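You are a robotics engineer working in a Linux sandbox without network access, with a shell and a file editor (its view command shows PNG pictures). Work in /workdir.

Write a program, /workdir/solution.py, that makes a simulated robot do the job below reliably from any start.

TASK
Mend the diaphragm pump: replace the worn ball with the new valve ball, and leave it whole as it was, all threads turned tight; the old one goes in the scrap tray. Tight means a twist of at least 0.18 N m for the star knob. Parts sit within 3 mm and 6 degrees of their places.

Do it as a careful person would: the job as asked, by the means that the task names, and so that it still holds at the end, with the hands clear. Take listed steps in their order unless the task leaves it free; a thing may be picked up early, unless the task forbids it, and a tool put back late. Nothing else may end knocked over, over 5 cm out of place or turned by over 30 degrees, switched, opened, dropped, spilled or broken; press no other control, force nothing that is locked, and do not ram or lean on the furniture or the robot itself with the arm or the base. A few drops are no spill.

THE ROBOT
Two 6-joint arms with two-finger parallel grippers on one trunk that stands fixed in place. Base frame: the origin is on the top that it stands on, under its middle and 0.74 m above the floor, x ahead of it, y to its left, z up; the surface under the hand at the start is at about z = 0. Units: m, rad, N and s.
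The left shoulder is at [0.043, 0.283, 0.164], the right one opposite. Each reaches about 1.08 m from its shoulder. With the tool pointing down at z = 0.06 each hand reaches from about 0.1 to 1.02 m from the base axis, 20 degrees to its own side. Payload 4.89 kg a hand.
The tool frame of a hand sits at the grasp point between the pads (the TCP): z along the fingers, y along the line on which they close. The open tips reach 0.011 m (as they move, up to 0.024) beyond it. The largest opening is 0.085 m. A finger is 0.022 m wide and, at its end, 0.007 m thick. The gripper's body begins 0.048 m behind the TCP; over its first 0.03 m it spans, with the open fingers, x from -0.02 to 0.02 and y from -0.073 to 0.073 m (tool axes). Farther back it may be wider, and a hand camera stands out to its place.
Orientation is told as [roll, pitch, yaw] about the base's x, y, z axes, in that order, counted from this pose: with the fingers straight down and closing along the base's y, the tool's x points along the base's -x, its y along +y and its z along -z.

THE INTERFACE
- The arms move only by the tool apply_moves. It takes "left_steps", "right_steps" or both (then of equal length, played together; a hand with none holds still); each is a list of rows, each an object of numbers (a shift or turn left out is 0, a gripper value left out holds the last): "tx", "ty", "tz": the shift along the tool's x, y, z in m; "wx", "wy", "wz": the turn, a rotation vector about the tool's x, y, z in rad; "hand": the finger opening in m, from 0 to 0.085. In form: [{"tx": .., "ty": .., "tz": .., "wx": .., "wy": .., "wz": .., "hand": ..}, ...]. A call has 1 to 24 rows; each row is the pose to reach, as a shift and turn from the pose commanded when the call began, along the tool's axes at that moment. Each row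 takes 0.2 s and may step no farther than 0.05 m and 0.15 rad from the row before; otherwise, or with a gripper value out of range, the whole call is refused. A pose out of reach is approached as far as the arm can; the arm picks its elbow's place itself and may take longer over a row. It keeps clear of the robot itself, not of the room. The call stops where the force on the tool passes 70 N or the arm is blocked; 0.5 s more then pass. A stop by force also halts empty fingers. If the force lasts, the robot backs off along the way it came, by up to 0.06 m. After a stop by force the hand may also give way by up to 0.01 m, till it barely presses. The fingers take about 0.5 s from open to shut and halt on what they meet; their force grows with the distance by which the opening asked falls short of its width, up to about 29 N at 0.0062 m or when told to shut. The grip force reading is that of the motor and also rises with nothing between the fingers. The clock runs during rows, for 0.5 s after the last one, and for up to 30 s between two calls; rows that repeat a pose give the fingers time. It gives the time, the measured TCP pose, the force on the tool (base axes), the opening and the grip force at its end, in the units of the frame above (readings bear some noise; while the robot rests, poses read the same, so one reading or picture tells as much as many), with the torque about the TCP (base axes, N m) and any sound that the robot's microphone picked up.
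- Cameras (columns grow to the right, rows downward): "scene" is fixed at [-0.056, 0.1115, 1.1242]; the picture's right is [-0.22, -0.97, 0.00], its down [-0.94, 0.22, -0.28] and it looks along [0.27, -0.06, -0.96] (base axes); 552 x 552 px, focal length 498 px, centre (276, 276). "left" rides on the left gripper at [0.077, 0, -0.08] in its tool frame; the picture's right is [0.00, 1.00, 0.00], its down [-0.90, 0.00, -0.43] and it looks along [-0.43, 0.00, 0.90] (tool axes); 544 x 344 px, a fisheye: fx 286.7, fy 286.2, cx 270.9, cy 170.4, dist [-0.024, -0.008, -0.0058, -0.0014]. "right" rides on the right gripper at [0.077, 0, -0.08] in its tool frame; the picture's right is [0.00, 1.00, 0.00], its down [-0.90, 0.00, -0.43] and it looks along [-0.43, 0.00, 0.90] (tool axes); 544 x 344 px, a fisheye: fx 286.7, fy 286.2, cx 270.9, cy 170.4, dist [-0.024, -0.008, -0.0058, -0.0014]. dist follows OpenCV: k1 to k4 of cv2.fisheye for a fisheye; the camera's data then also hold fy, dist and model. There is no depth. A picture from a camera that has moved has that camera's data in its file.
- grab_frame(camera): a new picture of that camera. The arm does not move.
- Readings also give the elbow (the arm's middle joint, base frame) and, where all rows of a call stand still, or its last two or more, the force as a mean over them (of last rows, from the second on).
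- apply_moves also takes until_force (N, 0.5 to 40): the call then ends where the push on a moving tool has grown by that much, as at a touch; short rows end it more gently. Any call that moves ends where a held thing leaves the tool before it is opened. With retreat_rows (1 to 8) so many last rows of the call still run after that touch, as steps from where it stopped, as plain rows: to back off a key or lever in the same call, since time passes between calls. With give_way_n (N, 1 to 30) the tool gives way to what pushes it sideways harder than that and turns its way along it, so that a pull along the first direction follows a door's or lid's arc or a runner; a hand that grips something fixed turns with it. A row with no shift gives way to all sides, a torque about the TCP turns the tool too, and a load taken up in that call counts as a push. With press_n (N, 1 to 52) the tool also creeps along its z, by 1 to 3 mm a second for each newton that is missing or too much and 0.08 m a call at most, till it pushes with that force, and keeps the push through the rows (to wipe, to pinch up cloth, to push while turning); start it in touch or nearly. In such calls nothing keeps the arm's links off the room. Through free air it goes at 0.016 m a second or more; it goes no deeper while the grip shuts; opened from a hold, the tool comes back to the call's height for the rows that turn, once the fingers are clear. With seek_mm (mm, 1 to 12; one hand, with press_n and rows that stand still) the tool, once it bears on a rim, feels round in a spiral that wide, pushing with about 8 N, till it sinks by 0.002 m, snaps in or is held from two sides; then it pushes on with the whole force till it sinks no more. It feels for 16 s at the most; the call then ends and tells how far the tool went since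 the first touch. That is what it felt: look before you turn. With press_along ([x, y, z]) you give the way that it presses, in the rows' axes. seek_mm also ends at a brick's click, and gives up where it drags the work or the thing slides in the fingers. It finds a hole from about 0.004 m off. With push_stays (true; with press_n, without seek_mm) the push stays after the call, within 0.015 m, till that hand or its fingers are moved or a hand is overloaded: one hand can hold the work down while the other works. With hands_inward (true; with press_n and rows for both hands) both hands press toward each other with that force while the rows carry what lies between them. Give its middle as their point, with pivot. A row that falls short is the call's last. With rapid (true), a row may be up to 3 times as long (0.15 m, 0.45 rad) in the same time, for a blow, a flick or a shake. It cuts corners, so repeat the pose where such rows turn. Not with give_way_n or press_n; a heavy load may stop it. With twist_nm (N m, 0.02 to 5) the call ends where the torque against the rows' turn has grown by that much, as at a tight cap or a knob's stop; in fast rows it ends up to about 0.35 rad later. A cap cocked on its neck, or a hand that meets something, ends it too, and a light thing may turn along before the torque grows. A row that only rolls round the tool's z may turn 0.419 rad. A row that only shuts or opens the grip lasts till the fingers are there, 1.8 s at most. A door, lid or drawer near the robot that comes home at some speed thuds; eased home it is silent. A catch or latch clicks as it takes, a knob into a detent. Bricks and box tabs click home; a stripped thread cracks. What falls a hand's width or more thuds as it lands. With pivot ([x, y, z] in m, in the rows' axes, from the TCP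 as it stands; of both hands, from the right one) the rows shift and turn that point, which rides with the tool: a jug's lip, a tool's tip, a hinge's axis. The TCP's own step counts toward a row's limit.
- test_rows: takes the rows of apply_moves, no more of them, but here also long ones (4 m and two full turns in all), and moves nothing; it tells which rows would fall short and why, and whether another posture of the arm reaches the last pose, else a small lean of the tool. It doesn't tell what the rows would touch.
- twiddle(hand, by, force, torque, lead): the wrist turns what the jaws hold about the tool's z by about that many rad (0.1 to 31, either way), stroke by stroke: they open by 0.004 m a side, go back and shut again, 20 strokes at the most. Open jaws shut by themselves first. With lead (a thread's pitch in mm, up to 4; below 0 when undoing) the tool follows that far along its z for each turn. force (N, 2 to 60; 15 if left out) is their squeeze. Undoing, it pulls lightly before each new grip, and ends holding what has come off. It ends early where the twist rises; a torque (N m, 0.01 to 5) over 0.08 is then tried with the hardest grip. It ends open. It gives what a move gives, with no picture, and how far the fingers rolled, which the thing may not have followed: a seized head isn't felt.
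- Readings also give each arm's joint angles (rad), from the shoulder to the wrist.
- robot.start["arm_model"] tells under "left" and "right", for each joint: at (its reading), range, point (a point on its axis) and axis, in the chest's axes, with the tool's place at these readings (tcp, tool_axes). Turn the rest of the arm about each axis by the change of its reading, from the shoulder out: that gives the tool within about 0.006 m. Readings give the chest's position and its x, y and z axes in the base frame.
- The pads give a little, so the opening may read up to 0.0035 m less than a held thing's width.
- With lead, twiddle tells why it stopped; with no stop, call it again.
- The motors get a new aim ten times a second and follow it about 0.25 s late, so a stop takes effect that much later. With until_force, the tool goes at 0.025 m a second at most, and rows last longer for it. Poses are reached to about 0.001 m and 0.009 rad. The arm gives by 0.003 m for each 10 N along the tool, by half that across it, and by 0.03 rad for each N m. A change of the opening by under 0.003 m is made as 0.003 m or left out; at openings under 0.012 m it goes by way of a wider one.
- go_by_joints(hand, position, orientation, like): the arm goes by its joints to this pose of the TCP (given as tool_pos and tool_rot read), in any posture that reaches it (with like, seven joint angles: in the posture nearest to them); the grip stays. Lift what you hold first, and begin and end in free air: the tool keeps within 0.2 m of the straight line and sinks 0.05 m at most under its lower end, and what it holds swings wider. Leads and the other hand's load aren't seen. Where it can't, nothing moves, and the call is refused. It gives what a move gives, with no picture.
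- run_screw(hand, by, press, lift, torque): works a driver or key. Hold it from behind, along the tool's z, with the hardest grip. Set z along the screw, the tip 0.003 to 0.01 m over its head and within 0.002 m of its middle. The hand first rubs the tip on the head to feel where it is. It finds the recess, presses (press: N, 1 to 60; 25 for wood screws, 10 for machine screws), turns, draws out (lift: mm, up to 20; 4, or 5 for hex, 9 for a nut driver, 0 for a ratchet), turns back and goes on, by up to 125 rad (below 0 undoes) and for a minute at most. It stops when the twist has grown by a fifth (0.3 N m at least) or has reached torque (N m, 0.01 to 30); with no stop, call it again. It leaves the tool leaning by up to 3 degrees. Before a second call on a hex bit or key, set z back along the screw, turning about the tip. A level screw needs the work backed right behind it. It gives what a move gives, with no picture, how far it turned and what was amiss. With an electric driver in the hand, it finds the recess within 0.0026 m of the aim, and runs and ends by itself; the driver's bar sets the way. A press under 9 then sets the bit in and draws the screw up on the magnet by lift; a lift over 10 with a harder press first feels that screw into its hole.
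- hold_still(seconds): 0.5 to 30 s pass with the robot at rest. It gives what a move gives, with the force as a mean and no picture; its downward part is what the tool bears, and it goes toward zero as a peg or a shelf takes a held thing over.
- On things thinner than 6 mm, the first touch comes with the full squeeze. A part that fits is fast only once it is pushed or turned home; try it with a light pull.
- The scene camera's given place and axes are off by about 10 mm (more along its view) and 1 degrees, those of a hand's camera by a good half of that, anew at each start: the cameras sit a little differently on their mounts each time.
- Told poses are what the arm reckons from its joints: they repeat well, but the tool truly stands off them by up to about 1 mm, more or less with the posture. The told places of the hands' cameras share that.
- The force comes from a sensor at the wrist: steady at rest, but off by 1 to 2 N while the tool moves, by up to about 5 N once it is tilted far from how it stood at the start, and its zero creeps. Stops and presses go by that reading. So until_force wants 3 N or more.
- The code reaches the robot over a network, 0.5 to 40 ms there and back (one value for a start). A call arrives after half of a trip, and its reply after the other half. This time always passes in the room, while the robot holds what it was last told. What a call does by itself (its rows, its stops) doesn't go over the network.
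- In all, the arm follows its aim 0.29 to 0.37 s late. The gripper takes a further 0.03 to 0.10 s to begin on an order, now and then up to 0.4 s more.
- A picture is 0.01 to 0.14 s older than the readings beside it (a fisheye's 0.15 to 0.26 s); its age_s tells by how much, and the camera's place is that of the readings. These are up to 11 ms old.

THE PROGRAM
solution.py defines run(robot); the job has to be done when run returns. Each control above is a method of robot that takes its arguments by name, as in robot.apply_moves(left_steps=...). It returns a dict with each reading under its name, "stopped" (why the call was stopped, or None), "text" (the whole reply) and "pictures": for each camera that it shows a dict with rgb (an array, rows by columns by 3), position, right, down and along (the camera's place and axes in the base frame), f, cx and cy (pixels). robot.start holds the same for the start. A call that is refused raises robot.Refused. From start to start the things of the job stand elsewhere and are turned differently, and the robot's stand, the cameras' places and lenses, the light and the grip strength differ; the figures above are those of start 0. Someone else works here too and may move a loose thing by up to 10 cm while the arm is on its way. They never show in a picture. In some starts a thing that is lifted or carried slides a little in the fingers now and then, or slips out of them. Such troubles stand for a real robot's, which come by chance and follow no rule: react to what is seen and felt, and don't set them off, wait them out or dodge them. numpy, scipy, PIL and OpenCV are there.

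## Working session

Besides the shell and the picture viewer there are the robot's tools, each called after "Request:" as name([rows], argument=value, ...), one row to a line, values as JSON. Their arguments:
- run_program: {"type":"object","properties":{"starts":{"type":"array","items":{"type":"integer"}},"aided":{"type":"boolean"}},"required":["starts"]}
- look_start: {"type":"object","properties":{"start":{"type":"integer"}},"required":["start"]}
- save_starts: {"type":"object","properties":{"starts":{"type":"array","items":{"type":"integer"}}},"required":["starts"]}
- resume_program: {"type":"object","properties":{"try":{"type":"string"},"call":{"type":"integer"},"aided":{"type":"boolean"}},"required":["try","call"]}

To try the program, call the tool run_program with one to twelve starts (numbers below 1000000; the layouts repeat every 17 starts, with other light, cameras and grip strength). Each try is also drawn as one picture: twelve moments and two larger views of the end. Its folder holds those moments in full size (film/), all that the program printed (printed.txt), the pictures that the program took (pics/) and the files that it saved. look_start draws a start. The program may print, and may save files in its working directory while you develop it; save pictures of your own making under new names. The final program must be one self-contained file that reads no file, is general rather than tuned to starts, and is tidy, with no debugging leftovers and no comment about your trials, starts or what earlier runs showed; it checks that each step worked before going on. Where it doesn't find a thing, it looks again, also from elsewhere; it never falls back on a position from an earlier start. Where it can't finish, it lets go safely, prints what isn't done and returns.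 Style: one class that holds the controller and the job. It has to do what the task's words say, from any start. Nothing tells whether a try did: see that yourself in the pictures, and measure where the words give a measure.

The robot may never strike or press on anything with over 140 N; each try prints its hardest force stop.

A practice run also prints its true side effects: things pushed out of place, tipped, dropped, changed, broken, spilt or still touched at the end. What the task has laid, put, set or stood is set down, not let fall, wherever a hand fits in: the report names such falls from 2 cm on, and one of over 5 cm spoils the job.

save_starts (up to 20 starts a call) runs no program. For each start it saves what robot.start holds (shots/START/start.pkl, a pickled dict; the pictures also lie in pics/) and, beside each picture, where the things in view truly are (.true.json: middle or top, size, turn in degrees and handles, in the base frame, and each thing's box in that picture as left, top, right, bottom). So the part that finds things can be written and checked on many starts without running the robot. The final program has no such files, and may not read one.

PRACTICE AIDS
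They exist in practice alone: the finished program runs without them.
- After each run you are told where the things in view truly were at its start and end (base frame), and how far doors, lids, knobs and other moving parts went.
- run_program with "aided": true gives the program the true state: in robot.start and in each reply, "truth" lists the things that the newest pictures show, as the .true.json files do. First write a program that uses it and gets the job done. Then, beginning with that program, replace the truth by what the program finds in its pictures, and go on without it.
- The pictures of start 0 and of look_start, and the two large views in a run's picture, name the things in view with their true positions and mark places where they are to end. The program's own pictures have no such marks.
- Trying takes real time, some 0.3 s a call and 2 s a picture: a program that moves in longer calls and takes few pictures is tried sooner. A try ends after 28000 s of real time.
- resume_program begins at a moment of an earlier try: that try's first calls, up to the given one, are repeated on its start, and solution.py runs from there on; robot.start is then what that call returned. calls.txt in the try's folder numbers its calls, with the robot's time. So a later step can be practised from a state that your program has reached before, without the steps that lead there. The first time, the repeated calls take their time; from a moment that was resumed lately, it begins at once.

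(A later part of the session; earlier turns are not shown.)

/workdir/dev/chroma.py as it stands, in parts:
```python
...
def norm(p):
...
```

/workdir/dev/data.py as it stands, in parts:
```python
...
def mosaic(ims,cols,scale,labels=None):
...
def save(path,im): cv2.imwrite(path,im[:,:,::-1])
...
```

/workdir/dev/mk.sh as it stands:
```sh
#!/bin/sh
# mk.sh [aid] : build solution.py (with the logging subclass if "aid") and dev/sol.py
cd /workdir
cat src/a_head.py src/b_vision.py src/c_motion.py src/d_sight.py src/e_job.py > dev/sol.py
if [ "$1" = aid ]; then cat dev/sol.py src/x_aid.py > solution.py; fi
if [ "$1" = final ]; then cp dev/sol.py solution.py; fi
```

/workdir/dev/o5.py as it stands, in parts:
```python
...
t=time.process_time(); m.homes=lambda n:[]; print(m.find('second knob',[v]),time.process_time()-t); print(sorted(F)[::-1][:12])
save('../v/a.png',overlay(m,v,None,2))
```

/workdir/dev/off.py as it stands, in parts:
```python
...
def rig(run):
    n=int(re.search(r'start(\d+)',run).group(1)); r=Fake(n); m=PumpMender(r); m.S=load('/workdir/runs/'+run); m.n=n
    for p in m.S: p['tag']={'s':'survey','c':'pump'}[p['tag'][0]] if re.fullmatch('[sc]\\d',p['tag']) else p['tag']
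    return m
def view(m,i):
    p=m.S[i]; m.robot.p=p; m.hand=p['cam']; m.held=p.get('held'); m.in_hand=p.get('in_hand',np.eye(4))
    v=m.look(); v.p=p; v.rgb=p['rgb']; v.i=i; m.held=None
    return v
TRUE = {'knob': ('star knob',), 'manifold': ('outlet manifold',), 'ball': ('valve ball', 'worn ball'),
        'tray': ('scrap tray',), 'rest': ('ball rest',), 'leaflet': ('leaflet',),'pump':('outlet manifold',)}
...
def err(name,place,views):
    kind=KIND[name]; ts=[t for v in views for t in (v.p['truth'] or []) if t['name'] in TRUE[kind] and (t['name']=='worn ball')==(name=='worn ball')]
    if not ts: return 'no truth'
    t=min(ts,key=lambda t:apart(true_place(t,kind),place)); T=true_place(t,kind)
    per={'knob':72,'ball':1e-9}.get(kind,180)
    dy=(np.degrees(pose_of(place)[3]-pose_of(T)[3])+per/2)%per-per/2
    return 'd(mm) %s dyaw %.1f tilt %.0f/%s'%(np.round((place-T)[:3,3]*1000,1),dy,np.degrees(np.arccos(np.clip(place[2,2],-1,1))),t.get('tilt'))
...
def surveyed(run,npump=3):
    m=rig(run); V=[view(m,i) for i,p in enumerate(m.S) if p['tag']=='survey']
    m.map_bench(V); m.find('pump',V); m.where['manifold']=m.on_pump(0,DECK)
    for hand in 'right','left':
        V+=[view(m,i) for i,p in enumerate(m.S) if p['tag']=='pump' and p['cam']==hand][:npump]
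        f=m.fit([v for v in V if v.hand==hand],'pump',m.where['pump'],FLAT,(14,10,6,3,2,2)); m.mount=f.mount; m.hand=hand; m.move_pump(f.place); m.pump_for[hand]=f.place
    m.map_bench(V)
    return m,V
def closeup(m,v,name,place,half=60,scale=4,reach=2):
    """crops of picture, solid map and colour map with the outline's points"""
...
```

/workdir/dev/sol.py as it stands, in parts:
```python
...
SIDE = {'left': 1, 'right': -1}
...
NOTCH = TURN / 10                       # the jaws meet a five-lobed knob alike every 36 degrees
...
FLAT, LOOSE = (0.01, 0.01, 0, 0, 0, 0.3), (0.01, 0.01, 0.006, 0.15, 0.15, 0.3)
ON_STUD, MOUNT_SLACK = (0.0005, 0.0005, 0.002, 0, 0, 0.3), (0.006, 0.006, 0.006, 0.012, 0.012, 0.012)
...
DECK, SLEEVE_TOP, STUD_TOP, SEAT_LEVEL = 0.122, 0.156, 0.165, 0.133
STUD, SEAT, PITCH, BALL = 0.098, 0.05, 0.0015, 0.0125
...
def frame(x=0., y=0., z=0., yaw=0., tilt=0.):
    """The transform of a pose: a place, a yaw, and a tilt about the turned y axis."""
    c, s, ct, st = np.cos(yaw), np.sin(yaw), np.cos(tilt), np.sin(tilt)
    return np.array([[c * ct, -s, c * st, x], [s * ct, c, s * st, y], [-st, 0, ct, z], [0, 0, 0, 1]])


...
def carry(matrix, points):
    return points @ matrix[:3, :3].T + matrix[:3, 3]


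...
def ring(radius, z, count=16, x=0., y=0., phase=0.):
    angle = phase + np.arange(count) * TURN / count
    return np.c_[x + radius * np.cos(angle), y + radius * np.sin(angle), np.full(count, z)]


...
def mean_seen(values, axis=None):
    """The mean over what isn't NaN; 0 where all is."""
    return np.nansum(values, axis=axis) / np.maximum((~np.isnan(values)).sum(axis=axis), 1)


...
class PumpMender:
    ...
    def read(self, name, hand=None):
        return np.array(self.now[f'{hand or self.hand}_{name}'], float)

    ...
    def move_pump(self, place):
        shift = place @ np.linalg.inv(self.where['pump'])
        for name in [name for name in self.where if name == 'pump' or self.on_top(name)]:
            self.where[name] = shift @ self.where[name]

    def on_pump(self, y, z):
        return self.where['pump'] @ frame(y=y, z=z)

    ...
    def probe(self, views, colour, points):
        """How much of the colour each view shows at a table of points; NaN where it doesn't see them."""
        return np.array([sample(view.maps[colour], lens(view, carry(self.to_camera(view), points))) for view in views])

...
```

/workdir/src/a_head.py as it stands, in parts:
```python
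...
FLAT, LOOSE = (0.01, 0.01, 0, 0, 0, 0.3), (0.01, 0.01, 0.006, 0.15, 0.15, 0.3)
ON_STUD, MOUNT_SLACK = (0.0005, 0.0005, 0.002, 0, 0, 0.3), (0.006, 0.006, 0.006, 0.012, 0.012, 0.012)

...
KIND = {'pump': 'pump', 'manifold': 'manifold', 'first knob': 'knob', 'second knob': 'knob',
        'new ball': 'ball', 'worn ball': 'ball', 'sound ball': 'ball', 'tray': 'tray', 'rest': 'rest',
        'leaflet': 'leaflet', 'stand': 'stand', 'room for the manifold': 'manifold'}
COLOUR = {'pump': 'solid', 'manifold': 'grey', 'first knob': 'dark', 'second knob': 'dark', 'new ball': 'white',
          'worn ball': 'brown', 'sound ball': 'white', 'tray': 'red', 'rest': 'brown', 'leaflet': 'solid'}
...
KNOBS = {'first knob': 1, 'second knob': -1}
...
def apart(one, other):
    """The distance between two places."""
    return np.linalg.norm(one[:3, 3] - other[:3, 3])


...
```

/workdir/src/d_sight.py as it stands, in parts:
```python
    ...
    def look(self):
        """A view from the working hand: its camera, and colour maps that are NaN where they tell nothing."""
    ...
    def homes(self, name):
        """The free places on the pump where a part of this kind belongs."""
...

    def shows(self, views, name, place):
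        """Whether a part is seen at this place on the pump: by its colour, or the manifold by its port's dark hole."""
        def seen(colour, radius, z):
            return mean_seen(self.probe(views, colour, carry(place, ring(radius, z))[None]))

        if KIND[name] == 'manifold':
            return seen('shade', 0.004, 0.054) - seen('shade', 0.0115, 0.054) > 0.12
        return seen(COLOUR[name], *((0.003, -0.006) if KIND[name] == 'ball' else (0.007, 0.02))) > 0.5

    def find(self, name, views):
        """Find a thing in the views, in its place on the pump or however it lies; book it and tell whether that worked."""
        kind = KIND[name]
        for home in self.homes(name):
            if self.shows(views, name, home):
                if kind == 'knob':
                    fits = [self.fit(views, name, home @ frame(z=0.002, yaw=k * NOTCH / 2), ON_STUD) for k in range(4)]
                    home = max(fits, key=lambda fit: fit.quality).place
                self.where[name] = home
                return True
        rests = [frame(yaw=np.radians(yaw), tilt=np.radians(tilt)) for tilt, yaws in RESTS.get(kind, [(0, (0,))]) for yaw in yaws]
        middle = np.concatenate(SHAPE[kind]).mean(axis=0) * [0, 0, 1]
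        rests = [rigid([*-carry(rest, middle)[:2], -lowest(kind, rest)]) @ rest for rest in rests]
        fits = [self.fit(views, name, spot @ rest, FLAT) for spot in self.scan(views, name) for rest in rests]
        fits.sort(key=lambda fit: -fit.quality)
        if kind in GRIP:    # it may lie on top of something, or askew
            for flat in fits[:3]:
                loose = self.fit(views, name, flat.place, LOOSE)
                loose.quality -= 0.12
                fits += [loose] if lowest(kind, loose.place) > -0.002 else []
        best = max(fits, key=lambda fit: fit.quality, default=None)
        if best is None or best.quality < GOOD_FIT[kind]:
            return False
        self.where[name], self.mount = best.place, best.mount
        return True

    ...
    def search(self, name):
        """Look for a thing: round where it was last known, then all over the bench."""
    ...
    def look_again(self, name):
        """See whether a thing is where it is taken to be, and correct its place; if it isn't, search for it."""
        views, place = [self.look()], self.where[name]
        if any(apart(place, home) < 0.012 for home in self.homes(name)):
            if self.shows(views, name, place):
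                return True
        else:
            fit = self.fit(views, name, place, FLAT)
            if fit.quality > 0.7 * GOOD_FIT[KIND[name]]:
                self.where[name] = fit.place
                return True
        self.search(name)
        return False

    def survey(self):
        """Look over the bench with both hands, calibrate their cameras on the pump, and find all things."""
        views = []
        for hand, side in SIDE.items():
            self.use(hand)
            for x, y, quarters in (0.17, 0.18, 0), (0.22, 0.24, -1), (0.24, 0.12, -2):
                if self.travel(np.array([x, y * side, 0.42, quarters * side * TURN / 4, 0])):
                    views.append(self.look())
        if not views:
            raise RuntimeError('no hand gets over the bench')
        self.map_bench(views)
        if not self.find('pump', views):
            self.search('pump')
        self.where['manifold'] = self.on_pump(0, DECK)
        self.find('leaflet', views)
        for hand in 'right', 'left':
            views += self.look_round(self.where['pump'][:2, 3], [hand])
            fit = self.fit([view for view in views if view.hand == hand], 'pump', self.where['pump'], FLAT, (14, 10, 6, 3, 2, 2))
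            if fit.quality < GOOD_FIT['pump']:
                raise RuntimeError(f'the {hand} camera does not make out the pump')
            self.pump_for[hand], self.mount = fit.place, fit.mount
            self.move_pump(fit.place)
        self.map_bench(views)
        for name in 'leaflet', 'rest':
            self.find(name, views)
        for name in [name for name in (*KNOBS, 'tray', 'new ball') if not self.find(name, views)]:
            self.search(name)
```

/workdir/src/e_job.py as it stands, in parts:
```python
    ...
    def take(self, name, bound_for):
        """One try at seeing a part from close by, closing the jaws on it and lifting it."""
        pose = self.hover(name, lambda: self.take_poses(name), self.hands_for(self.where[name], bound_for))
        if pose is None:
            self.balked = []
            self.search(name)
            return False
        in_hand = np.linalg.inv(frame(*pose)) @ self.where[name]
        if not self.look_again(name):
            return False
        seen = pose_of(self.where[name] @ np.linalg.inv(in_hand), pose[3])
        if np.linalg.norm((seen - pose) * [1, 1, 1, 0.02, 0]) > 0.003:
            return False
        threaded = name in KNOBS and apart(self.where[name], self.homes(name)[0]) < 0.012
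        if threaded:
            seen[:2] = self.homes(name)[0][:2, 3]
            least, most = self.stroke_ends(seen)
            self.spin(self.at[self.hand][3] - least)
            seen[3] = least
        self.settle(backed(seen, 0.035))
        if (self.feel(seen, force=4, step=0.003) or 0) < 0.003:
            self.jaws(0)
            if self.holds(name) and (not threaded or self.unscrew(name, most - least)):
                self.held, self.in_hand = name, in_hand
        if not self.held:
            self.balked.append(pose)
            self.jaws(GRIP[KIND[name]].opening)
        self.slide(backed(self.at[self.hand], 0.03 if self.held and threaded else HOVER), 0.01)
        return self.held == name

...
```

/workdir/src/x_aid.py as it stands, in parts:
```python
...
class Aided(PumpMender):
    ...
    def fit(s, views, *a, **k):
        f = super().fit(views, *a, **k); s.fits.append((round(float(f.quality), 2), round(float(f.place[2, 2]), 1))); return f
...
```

```bash
cd /workdir; for r in 016_start0 016_start3; do echo == $r; grep -v -e apply_moves -e hold_still -e LOOK runs/$r/log.txt | cut -c1-190; done
```

```text
== 016_start0
   0.0 STEP keep_room ()
  34.6 FOUND pump [0.165, 0.051, 0.0] err [0.1, 1.2, 0.0] yaw 0.2 tilt 0/0 [(0.87, 1.0)]
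  34.6 FOUND leaflet [0.479, -0.051, 0.0] err [1.0, 1.7, -0.5] yaw -0.5 tilt 0/0 [(0.99, 1.0)]
  34.6 CPU 4.1 ['survey', 'look_round', '<genexpr>', 'travel', 'follow', 'send']
  74.5 FOUND leaflet [0.479, -0.052, 0.0] err [0.6, 0.8, -0.5] yaw -0.6 tilt 0/0 [(0.94, 1.0)]
  74.5 FOUND rest [0.14, -0.204, 0.0] err [-0.0, 1.5, 0.0] yaw 0.1 tilt 0/0 [(0.95, 1.0)]
  74.5 FOUND first knob [0.165, 0.149, 0.156] err [-0.0, 0.6, -0.3] yaw -0.5 tilt 0/0 [(0.82, 1.0)]
  74.5 FOUND second knob [0.165, -0.046, 0.155] err [-0.3, 1.5, -0.6] yaw 0.3 tilt 0/0 [(0.7, 1.0)]
  74.5 FOUND tray [0.259, -0.211, 0.0] err [-1.1, -1.2, 0.0] yaw -0.5 tilt 0/None [(0.95, 1.0)]
  74.5 FOUND new ball [0.022, -0.101, 0.013] err [-0.9, 0.2, -0.4] yaw 0.0 tilt 0/0 [(1.0, 1.0)]
  74.5 SURVEYED {'right': [0.1654, 0.0512, 0.0], 'left': [0.1647, 0.0514, 0.0]}
  74.5 STEP take_off ('first knob',)
  74.5 CPU 7.0 ['take', 'take', 'hover', 'hover', 'jaws', 'send']
  87.4 HOVER first knob left held None [0.165, 0.149, 0.185, -1.579, 0.0]
  88.4 AGAIN first knob [0.165, 0.149, 0.156] err [-0.0, 0.6, -0.3] yaw -0.5 tilt 0/0 []
 196.8 TAKE first knob True 
 202.2 HOVER first knob left held first knob [0.27, 0.234, 0.029, 1.884, -0.0]
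 211.7 AGAIN first knob [0.27, 0.234, 0.0] err [0.2, -0.0, 0.0] yaw 0.2 tilt 0/0 [(0.89, 1.0)]
 211.7 PUT first knob True None
 211.7 STEP take_off ('second knob',)
 224.8 HOVER second knob right held None [0.166, -0.046, 0.184, -1.563, 0.0]
 225.8 AGAIN second knob [0.166, -0.046, 0.155] err [0.6, 1.3, -0.6] yaw 0.4 tilt 0/0 []
 326.3 TAKE second knob True 
 335.0 HOVER second knob right held second knob [0.36, -0.324, 0.029, 1.884, -0.0]
 344.8 AGAIN second knob [0.36, -0.322, 0.0] err [0.7, -0.2, 0.0] yaw 0.4 tilt 0/0 [(0.7, 1.0)]
 344.8 PUT second knob True None
 344.8 STEP take_off ('manifold',)
 356.1 HOVER manifold left held None [0.165, 0.051, 0.178, 1.57, 0.0]
 357.1 AGAIN manifold [0.165, 0.051, 0.122] err [-0.3, 1.4, 0.0] yaw -0.1 tilt 0/0 []
 364.5 TAKE manifold True 
 369.5 HOVER manifold left held manifold [0.306, 0.054, 0.056, 1.573, -0.0]
 378.9 AGAIN manifold [0.306, 0.055, 0.0] err [-0.0, 1.8, 0.0] yaw 0.1 tilt 0/0 [(0.63, 1.0)]
 378.9 PUT manifold True None
 378.9 STEP find_balls ()
 393.9 FOUND worn ball [0.165, 0.001, 0.133] err [-0.3, 1.4, 0.0] yaw -0.0 tilt 0/0 []
 393.9 FOUND sound ball [0.165, 0.101, 0.133] err [-0.2, 1.4, 0.0] yaw -0.0 tilt 0/0 []
 393.9 STEP scrap ()
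 409.8 HOVER worn ball right held None [0.165, 0.001, 0.151, -0.653, 0.0]
 410.8 AGAIN worn ball [0.165, 0.001, 0.133] err [0.5, 1.2, 0.0] yaw -0.0 tilt 0/0 []
 418.6 TAKE worn ball True 
 425.4 HOVER worn ball right held worn ball [0.259, -0.211, 0.034, -0.664, 0.0]
 426.4 AGAIN tray [0.262, -0.21, 0.0] err [1.5, 0.1, 0.0] yaw -1.2 tilt 0/None [(0.98, 1.0)]
 437.8 AGAIN worn ball [0.26, -0.211, 0.016] err [1.5, 0.1, -0.5] yaw 0.0 tilt 0/3 [(0.98, 1.0)]
 437.8 PUT worn ball True None
 437.8 STEP fill_seats ()
 443.7 HOVER new ball right held None [0.021, -0.104, 0.03, 1.178, -0.175]
 444.7 SEARCH new ball [0.022, -0.101, 0.013] [(0.4, 1.0)]
 461.4 FOUND new ball [0.023, -0.1, 0.013] err [0.1, 1.3, -0.4] yaw 0.0 tilt 0/0 [(1.0, 1.0)]
 461.4 TAKE new ball False 
 467.2 HOVER new ball right held None [0.025, -0.102, 0.03, 2.225, -0.175]
 468.2 AGAIN new ball [0.023, -0.099, 0.013] err [-0.1, 1.9, -0.4] yaw 0.0 tilt 0/0 [(0.81, 1.0)]
 475.6 TAKE new ball True 
 480.9 HOVER new ball right held new ball [0.165, 0.001, 0.151, 2.235, 0.0]
 490.3 AGAIN new ball [0.165, 0.001, 0.133] err [0.5, 1.2, -0.0] yaw 0.0 tilt 0/15 []
 490.3 PUT new ball True None
 490.3 STEP close_pump ()
 505.5 FOUND new ball [0.165, 0.001, 0.133] err [0.5, 1.2, 0.0] yaw -0.0 tilt 0/15 []
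 505.5 FOUND sound ball [0.165, 0.101, 0.133] err [0.3, 1.2, 0.0] yaw -0.0 tilt 0/0 []
 505.5 STEP fill_seats ()
 515.6 HOVER manifold left held None [0.306, 0.055, 0.056, -1.569, 0.0]
 516.7 AGAIN manifold [0.306, 0.053, 0.0] err [-0.3, 0.3, 0.0] yaw 0.1 tilt 0/0 [(0.68, 1.0)]
 524.8 TAKE manifold True 
 529.5 HOVER manifold left held manifold [0.165, 0.051, 0.178, -1.572, -0.0]
 545.4 AGAIN manifold [0.165, 0.051, 0.122] err [-0.3, 2.4, 0.0] yaw -0.1 tilt 0/0 []
 545.4 PUT manifold True None
 545.4 HOVER manifold left held None [0.165, 0.051, 0.178, -1.572, 0.0]
 553.9 STEP screw_on ('first knob',)
 558.5 HOVER first knob left held None [0.27, 0.234, 0.029, -1.271, 0.0]
 559.5 AGAIN first knob [0.27, 0.234, 0.0] err [0.0, 0.1, 0.0] yaw 0.3 tilt 0/0 [(0.84, 1.0)]
 568.4 TAKE first knob True 
 573.5 HOVER first knob left held first knob [0.165, 0.149, 0.194, -1.258, -0.0]
 586.6 THREAD 5.026548245743669
 679.0     twiddle 0 {'hand': 'left', 'by': 31.0, 'force': 20, 'lead': 1.5, 'torque': 0.3} left [0.1654, 0.1476, 0.1851, -1.697, -0.002] w 0.0504 F [0.1, 0.2, 0.2] T [-0.04, 0.01, 0.01] the 
 681.7 AGAIN first knob [0.165, 0.149, 0.156] err [0.2, 1.6, 0.0] yaw 0.9 tilt 0/0 []
 681.7 STEP screw_on ('second knob',)
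 692.9 HOVER second knob right held None [0.36, -0.322, 0.029, -1.267, 0.0]
 693.9 AGAIN second knob [0.36, -0.322, 0.0] err [0.6, 0.2, 0.0] yaw -0.2 tilt 0/0 [(0.9, 1.0)]
 703.7 TAKE second knob True 
 712.4 HOVER second knob right held second knob [0.166, -0.047, 0.194, -1.255, -0.0]
 727.5 THREAD 5.654866776461628
 807.8     twiddle 0 {'hand': 'right', 'by': 31.0, 'force': 20, 'lead': 1.5, 'torque': 0.3} right [0.1653, -0.0477, 0.1861, 2.635, 0.004] w 0.0509 F [1.1, -0.7, 0.0] T [0.13, 0.15, 0.03] the
 810.5 AGAIN second knob [0.166, -0.047, 0.156] err [0.8, 1.2, 0.0] yaw 1.1 tilt 0/0 []
== 016_start3
   0.0 STEP keep_room ()
  35.1 FOUND pump [0.134, -0.05, 0.0] err [-1.2, -0.2, 0.0] yaw 0.2 tilt 0/0 [(0.83, 1.0)]
  35.1 FOUND leaflet [-0.22, 0.019, 0.0] NO TRUTH [(0.79, 1.0)]
  35.1 CPU 3.9 ['survey', 'look_round', '<genexpr>', 'travel', 'follow', 'send']
  75.2 FOUND leaflet [-0.221, 0.02, 0.0] err [-3.1, 0.8, -0.5] yaw 0.4 tilt 0/0 [(0.63, 1.0)]
  75.2 FOUND rest [0.159, 0.204, 0.0] err [-0.6, -0.7, 0.0] yaw 0.2 tilt 0/0 [(0.96, 1.0)]
  75.2 FOUND first knob [0.134, 0.047, 0.156] err [-0.7, -0.6, -0.5] yaw -0.6 tilt 0/0 [(0.77, 1.0)]
  75.2 FOUND second knob [0.134, -0.148, 0.155] err [-1.1, 0.1, -1.3] yaw -0.2 tilt 0/0 [(0.79, 1.0)]
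  75.2 FOUND tray [0.039, 0.207, 0.0] err [-1.2, -3.2, 0.0] yaw -0.1 tilt 0/None [(0.95, 1.0)]
  75.2 FOUND new ball [0.276, -0.049, 0.013] err [-0.7, -0.8, -0.4] yaw 0.0 tilt 0/0 [(1.0, 1.0)]
  75.2 SURVEYED {'right': [0.1344, -0.0499, 0.0], 'left': [0.1335, -0.0506, 0.0]}
  75.2 STEP take_off ('first knob',)
  75.2 CPU 6.9 ['take', 'take', 'hover', 'hover', 'jaws', 'send']
  88.4 HOVER first knob left held None [0.134, 0.047, 0.185, -1.582, 0.0]
  89.4 SEARCH first knob [0.134, 0.047, 0.156] []
 105.9 FOUND first knob [0.134, 0.047, 0.155] err [-1.2, -0.4, -0.6] yaw -0.3 tilt 0/0 [(0.78, 1.0)]
 105.9 TAKE first knob False 
 109.1 HOVER first knob left held None [0.134, 0.047, 0.184, 1.565, 0.0]
 110.1 AGAIN first knob [0.134, 0.047, 0.155] err [-1.2, -0.4, -0.6] yaw -0.3 tilt 0/0 []
 217.3 TAKE first knob True 
 230.8 HOVER first knob left held first knob [-0.054, 0.144, 0.029, -3.14, -0.0]
 241.7 AGAIN first knob [-0.054, 0.143, 0.0] err [-0.6, -0.7, 0.0] yaw -0.5 tilt 0/0 [(0.83, 1.0)]
 241.7 PUT first knob True None
 241.7 STEP take_off ('second knob',)
 257.3 HOVER second knob right held None [0.134, -0.147, 0.184, 1.563, 0.0]
 258.3 AGAIN second knob [0.134, -0.147, 0.155] err [-0.5, 0.9, -1.3] yaw -0.4 tilt 0/0 []
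 365.6 TAKE second knob True 
 370.9 HOVER second knob right held second knob [0.27, -0.18, 0.029, 3.143, -0.0]
 380.9 SEARCH second knob [0.27, -0.18, 0.0] [(0.27, 1.0)]
 395.4 FOUND second knob [0.269, -0.18, 0.0] err [-0.8, -0.2, 0.0] yaw 0.3 tilt 0/0 [(1.0, 1.0), (0.57, 0.5)]
 395.4 PUT second knob True None
 395.4 STEP take_off ('manifold',)
 406.2 HOVER manifold left held None [0.134, -0.051, 0.178, -1.569, 0.0]
 407.3 AGAIN manifold [0.134, -0.051, 0.122] err [-1.5, -0.6, 0.0] yaw 0.1 tilt 0/0 []
 415.5 TAKE manifold True 
 423.0 HOVER manifold left held manifold [0.27, 0.18, 0.056, -1.573, -0.0]
 432.6 AGAIN manifold [0.27, 0.18, 0.0] err [-1.4, -1.0, 0.0] yaw -0.6 tilt 0/0 [(0.61, 1.0)]
 432.6 PUT manifold True None
 432.6 STEP find_balls ()
 449.9 FOUND worn ball [0.133, -0.001, 0.133] err [-1.5, -0.6, 0.0] yaw 0.0 tilt 0/0 []
 449.9 FOUND sound ball [0.134, -0.101, 0.133] err [-1.4, -0.6, 0.0] yaw 0.0 tilt 0/0 []
 449.9 STEP scrap ()
 453.9 HOVER worn ball left held None [0.133, -0.001, 0.151, 0.656, 0.0]
 454.9 AGAIN worn ball [0.133, -0.001, 0.133] err [-1.5, -0.6, 0.0] yaw 0.0 tilt 0/0 []
 462.5 TAKE worn ball True 
 468.2 HOVER worn ball left held worn ball [0.038, 0.202, 0.034, 1.421, -0.262]
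 469.2 AGAIN tray [0.039, 0.209, 0.0] err [-1.1, -1.3, 0.0] yaw -0.1 tilt 0/None [(0.99, 1.0)]
 479.0 AGAIN worn ball [0.039, 0.209, 0.016] err [-1.2, 0.0, -0.5] yaw 0.0 tilt 0/15 [(0.98, 1.0)]
 479.0 PUT worn ball True None
 479.0 STEP fill_seats ()
 491.7 HOVER new ball right held None [0.276, -0.049, 0.031, 0.654, 0.0]
 492.7 AGAIN new ball [0.277, -0.048, 0.013] err [0.4, 0.0, -0.4] yaw 0.0 tilt 0/0 [(0.99, 1.0)]
 501.4 TAKE new ball True 
 506.8 HOVER new ball right held new ball [0.135, 0.0, 0.151, 0.652, 0.0]
 516.4 AGAIN new ball [0.135, 0.0, 0.133] err [-0.5, 0.1, 0.0] yaw 0.0 tilt 0/2 []
 516.4 PUT new ball True None
 516.4 STEP close_pump ()
 532.0 FOUND new ball [0.135, 0.0, 0.133] err [-0.5, 0.1, 0.0] yaw -0.0 tilt 0/2 []
 532.0 FOUND sound ball [0.134, -0.1, 0.133] err [-0.7, 0.1, 0.0] yaw -0.0 tilt 0/0 []
 532.0 STEP fill_seats ()
 547.0 HOVER manifold left held None [0.27, 0.18, 0.056, 1.561, 0.0]
 548.0 AGAIN manifold [0.269, 0.18, 0.0] err [-1.9, -0.9, 0.0] yaw -0.5 tilt 0/0 [(0.72, 1.0)]
 556.3 TAKE manifold True 
 563.5 HOVER manifold left held manifold [0.134, -0.051, 0.178, 1.572, -0.0]
 578.3 AGAIN manifold [0.134, -0.051, 0.122] err [-0.5, -0.6, 0.0] yaw 0.1 tilt 0/0 []
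 578.3 PUT manifold True None
 578.3 HOVER manifold left held None [0.134, -0.051, 0.178, 1.572, 0.0]
 587.2 STEP screw_on ('first knob',)
 601.9 HOVER first knob left held None [-0.054, 0.143, 0.029, -3.116, 0.0]
 602.9 AGAIN first knob [-0.054, 0.143, 0.0] err [-0.9, -0.8, 0.0] yaw 0.9 tilt 0/0 [(0.88, 1.0)]
 611.2 TAKE first knob True 
 618.3 HOVER first knob left held first knob [0.133, 0.047, 0.194, -3.14, -0.0]
 633.6 THREAD 5.654866776461628
 717.5     twiddle 0 {'hand': 'left', 'by': 31.0, 'force': 20, 'lead': 1.5, 'torque': 0.3} left [0.1346, 0.048, 0.1851, 0.742, -0.0] w 0.0508 F [-0.2, 0.3, 0.0] T [-0.03, -0.02, 0.01] the tw
 720.3 AGAIN first knob [0.133, 0.047, 0.156] err [-1.4, -0.6, 0.0] yaw 0.1 tilt 0/0 []
 720.3 STEP screw_on ('second knob',)
 730.5 HOVER second knob right held None [0.269, -0.18, 0.029, 0.651, 0.0]
 731.5 AGAIN second knob [0.268, -0.181, 0.0] err [-1.5, -1.4, 0.0] yaw 0.6 tilt 0/0 [(0.8, 1.0)]
 739.8 TAKE second knob True 
 744.9 HOVER second knob right held second knob [0.134, -0.148, 0.194, 1.255, -0.0]
 759.1 THREAD 5.654866776461628
 839.7     twiddle 0 {'hand': 'right', 'by': 31.0, 'force': 20, 'lead': 1.5, 'torque': 0.3} right [0.1354, -0.148, 0.1854, 2.627, 0.002] w 0.0508 F [0.2, -0.4, -0.5] T [0.0, 0.02, -0.01] the
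 842.5 AGAIN second knob [0.134, -0.148, 0.156] err [-0.7, -0.1, 0.0] yaw 1.9 tilt 0/0 []
```

View /workdir/runs/016_start3/film.png

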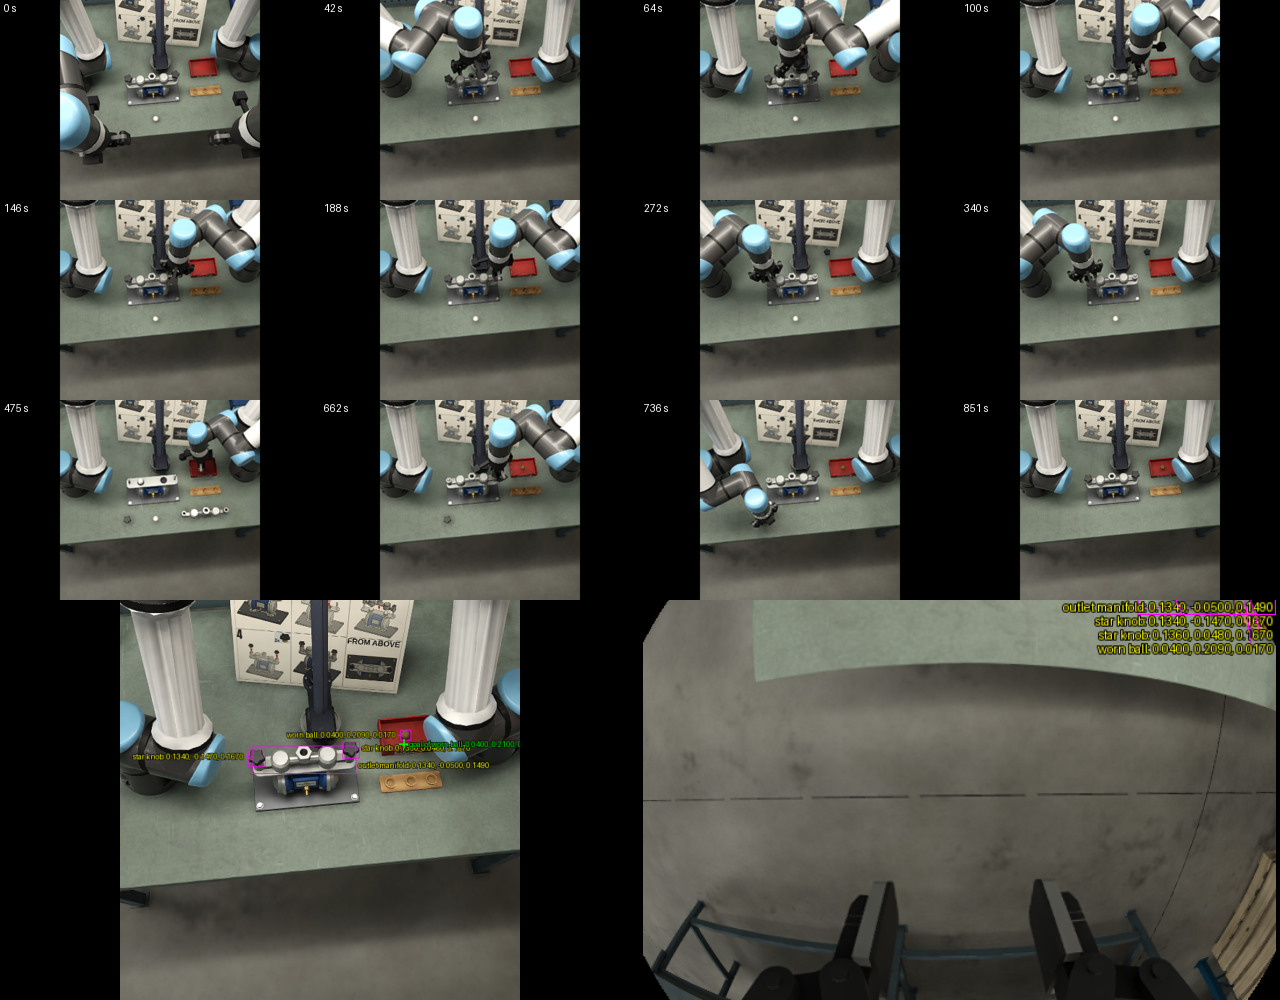

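```bash
cd /workdir/dev; cat >> off.py <<'EOF'
def replay(run,i,m=None):
    """the mender as it stood at look i of a run of the new program, and that view"""
    if m is None:
        m=rig(run)
        for h in SIDE: view(m,[k for k,p in enumerate(m.S) if p['cam']==h][0])
    p=m.S[i]; m.where={k:v.copy() for k,v in p['where'].items()}; m.mount=dict(p['mount'])
    return m,view(m,i)
EOF
grep -h -B2 SEARCH ../runs/016_start0/log.txt ../runs/016_start3/log.txt | grep LOOK; cat > o4.py <<'EOF'
from off import *
ims=[]
for a in sys.argv[1:]:
    run,i=a.split(':'); m,v=replay(run,int(i)); name=v.p['tag'].split(' ',1)[1]; f=m.fit([v],name,m.where[name],FLAT); print(run,i,name,f.quality,err(name,f.place,[v]))
    ims+=[cv2.resize(v.rgb,(446,282))[:,82:364]]+closeup(m,v,name,f.place,*((140,1) if name=='manifold' else (47,3)))
save('../v/a.png',mosaic(ims,4,1))
EOF
python3 o4.py $(for r in 016_start0 016_start3; do grep -h -B2 SEARCH ../runs/$r/log.txt | grep LOOK | awk -v r=$r '{print r":"$3}'; done)
```

```text
 444.7 LOOK 24 take/look_again/look_again new ball
  89.4 LOOK 12 take/look_again/look_again first knob
 380.9 LOOK 19 put/look_again/look_again second knob
016_start0 24 new ball 0.3968946058699425 d(mm) [ 0.7  1.8 -0.4] dyaw 0.0 tilt 0/0
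016_start3 12 first knob 0.29507893978095634 d(mm) [-1.5 -1.5 -0.5] dyaw 1.3 tilt 0/0
016_start3 19 second knob 0.26663183238771226 d(mm) [-1.3 -1.5  0. ] dyaw 14.2 tilt 0/0
```

View /workdir/v/a.png

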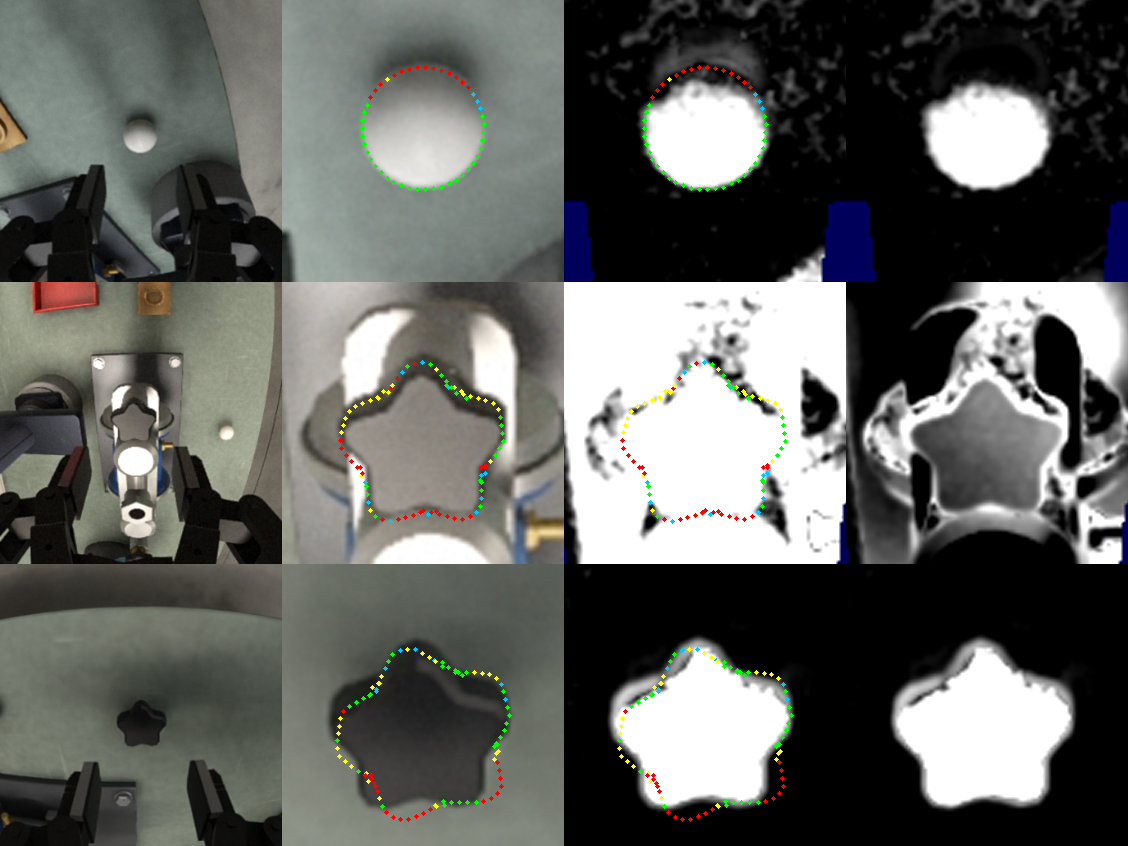

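```bash
cd /workdir/dev; cat > o6.py <<'EOF'
from off import *
res={True:[],False:[]}
for run in sys.argv[1:]:
    new=int(run[:3])>15
    if new: m,_=replay(run,0)
    else: m,V=surveyed(run)
    for i,p in enumerate(m.S):
        if i<12 and new or i<6: continue
        if p['held']: continue
        if new: m,v=replay(run,i,m)
        else: v=view(m,i); m.move_pump(m.pump_for[v.hand])
        for e in (1,-1):
            h=m.on_pump(e*STUD,SLEEVE_TOP)
            pts=carry(h,np.array([ring(r,0.022) for r in (0.002,0.005,0.008,0.0105)]))
            sh=m.probe([v],'shade',pts)[0]; so=m.probe([v],'solid',pts)[0]
            if np.isnan(sh).any(): continue
            there=any(t['name']=='star knob' and np.linalg.norm(np.array(t['centre'])-h[:3,3])<0.03 for t in p['truth'])
            q=max(m.fit([v],'first knob',h@frame(yaw=k*NOTCH/2),ON_STUD).quality for k in range(4))
            res[there].append((np.std(sh),np.percentile(sh,90)-np.percentile(sh,10),so.mean(),sh.mean(),q,int(run[:3])*100+m.n,i))
for k,r in res.items():
    r=np.array(r); print(k,len(r)); print(np.percentile(r[:,:5],[0,5,25,50,75,95,100],axis=0).round(3))
    print(r[np.argsort(r[:,0]*(-1 if k else 1))[:6]].round(3))
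EOF
python3 o6.py 015_start1 015_start3 015_start4 015_start6 016_start0 016_start3
```

```text
True 71
[[0.006 0.013 0.976 0.343 0.32 ]
 [0.007 0.017 0.994 0.399 0.416]
 [0.011 0.025 0.999 0.461 0.58 ]
 [0.017 0.042 1.    0.546 0.656]
 [0.025 0.057 1.    0.628 0.816]
 [0.045 0.119 1.    0.771 0.884]
 [0.193 0.492 1.    0.809 0.924]]
[[   0.193    0.492    0.998    0.648    0.609 1603.      14.   ]
 [   0.072    0.191    1.       0.697    0.658 1504.      47.   ]
 [   0.05     0.128    1.       0.771    0.522 1501.       8.   ]
 [   0.048    0.134    1.       0.625    0.572 1600.      14.   ]
 [   0.042    0.11     0.995    0.683    0.854 1603.      13.   ]
 [   0.038    0.106    1.       0.505    0.472 1600.      36.   ]]
False 55
[[ 0.007  0.011  0.011  0.049 -0.905]
 [ 0.011  0.018  0.019  0.22  -0.893]
 [ 0.015  0.034  0.039  0.264 -0.843]
 [ 0.031  0.057  0.116  0.298 -0.659]
 [ 0.052  0.12   0.281  0.403 -0.382]
 [ 0.096  0.257  0.82   0.48   0.092]
 [ 0.112  0.29   1.     0.599  0.137]]
[[   0.007    0.011    0.04     0.19    -0.868 1600.      21.   ]
 [   0.008    0.016    0.14     0.26    -0.426 1504.      47.   ]
 [   0.011    0.025    0.02     0.264   -0.896 1503.      26.   ]
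 [   0.011    0.027    0.02     0.264   -0.893 1503.      25.   ]
 [   0.011    0.031    0.048    0.427   -0.676 1600.      30.   ]
 [   0.012    0.029    0.075    0.298   -0.536 1506.      15.   ]]
```

```bash
cd /workdir; python3 - <<'EOF'
p='src/d_sight.py'; s=open(p).read()
a=s.index("    def shows(self"); b=s.index("        rests = [frame(yaw=np.radians(yaw)")
s=s[:a]+'''    def at_home(self, name, place):
        return any(apart(place, home) < 0.012 for home in self.homes(name))

    def confirm(self, views, name, place):
        """The place of a thing if the views show it at or close by this one, else None.

        On the pump a ball is known by its colour, and the manifold by the dark hole of its port.
        """
        def seen(colour, radius, z):
            return mean_seen(self.probe(views, colour, carry(place, ring(radius, z))[None]))

        kind, at_home = KIND[name], self.at_home(name, place)
        if at_home and kind == 'ball':
            return place if seen(COLOUR[name], 0.003, -0.006) > 0.5 else None
        if at_home and kind == 'manifold':
            return place if seen('shade', 0.004, 0.054) - seen('shade', 0.0115, 0.054) > 0.2 else None
        fits = [self.fit(views, name, place @ frame(yaw=k * NOTCH / 2), ON_STUD if at_home else FLAT)
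                for k in ((0, -1, 1, 2) if kind == 'knob' else (0,))]
        best = max(fits, key=lambda fit: fit.quality)
        return best.place if best.quality > 0.25 else None

    def find(self, name, views):
        """Find a thing in the views, in its place on the pump or however it lies; book it and tell whether that worked."""
        kind = KIND[name]
        for home in self.homes(name):
            place = self.confirm(views, name, home)
            if place is not None:
                self.where[name] = place
                return True
'''+s[b:]
a=s.index("        views, place = [self.look()], self.where[name]"); b=s.index("    def survey")
s=s[:a]+'''        place = self.confirm([self.look()], name, self.where[name])
        if place is None:
            self.search(name)
        elif not self.at_home(name, place):
            self.where[name] = place
        return place is not None

'''+s[b:]
open(p,'w').write(s)
p='src/e_job.py'; s=open(p).read()
s=s.replace("threaded = name in KNOBS and apart(self.where[name], self.homes(name)[0]) < 0.012","threaded = name in KNOBS and self.at_home(name, self.where[name])")
open(p,'w').write(s)
p='src/a_head.py'; s=open(p).read()
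s=s.replace("ON_STUD, MOUNT_SLACK = (0.0005, 0.0005, 0.002, 0, 0, 0.3)","ON_STUD, MOUNT_SLACK = (0.0005, 0.0005, 0.003, 0, 0, 0.3)")
open(p,'w').write(s)
EOF
dev/mk.sh aid; python3 -c "import solution"
```

```text
(no output)
```

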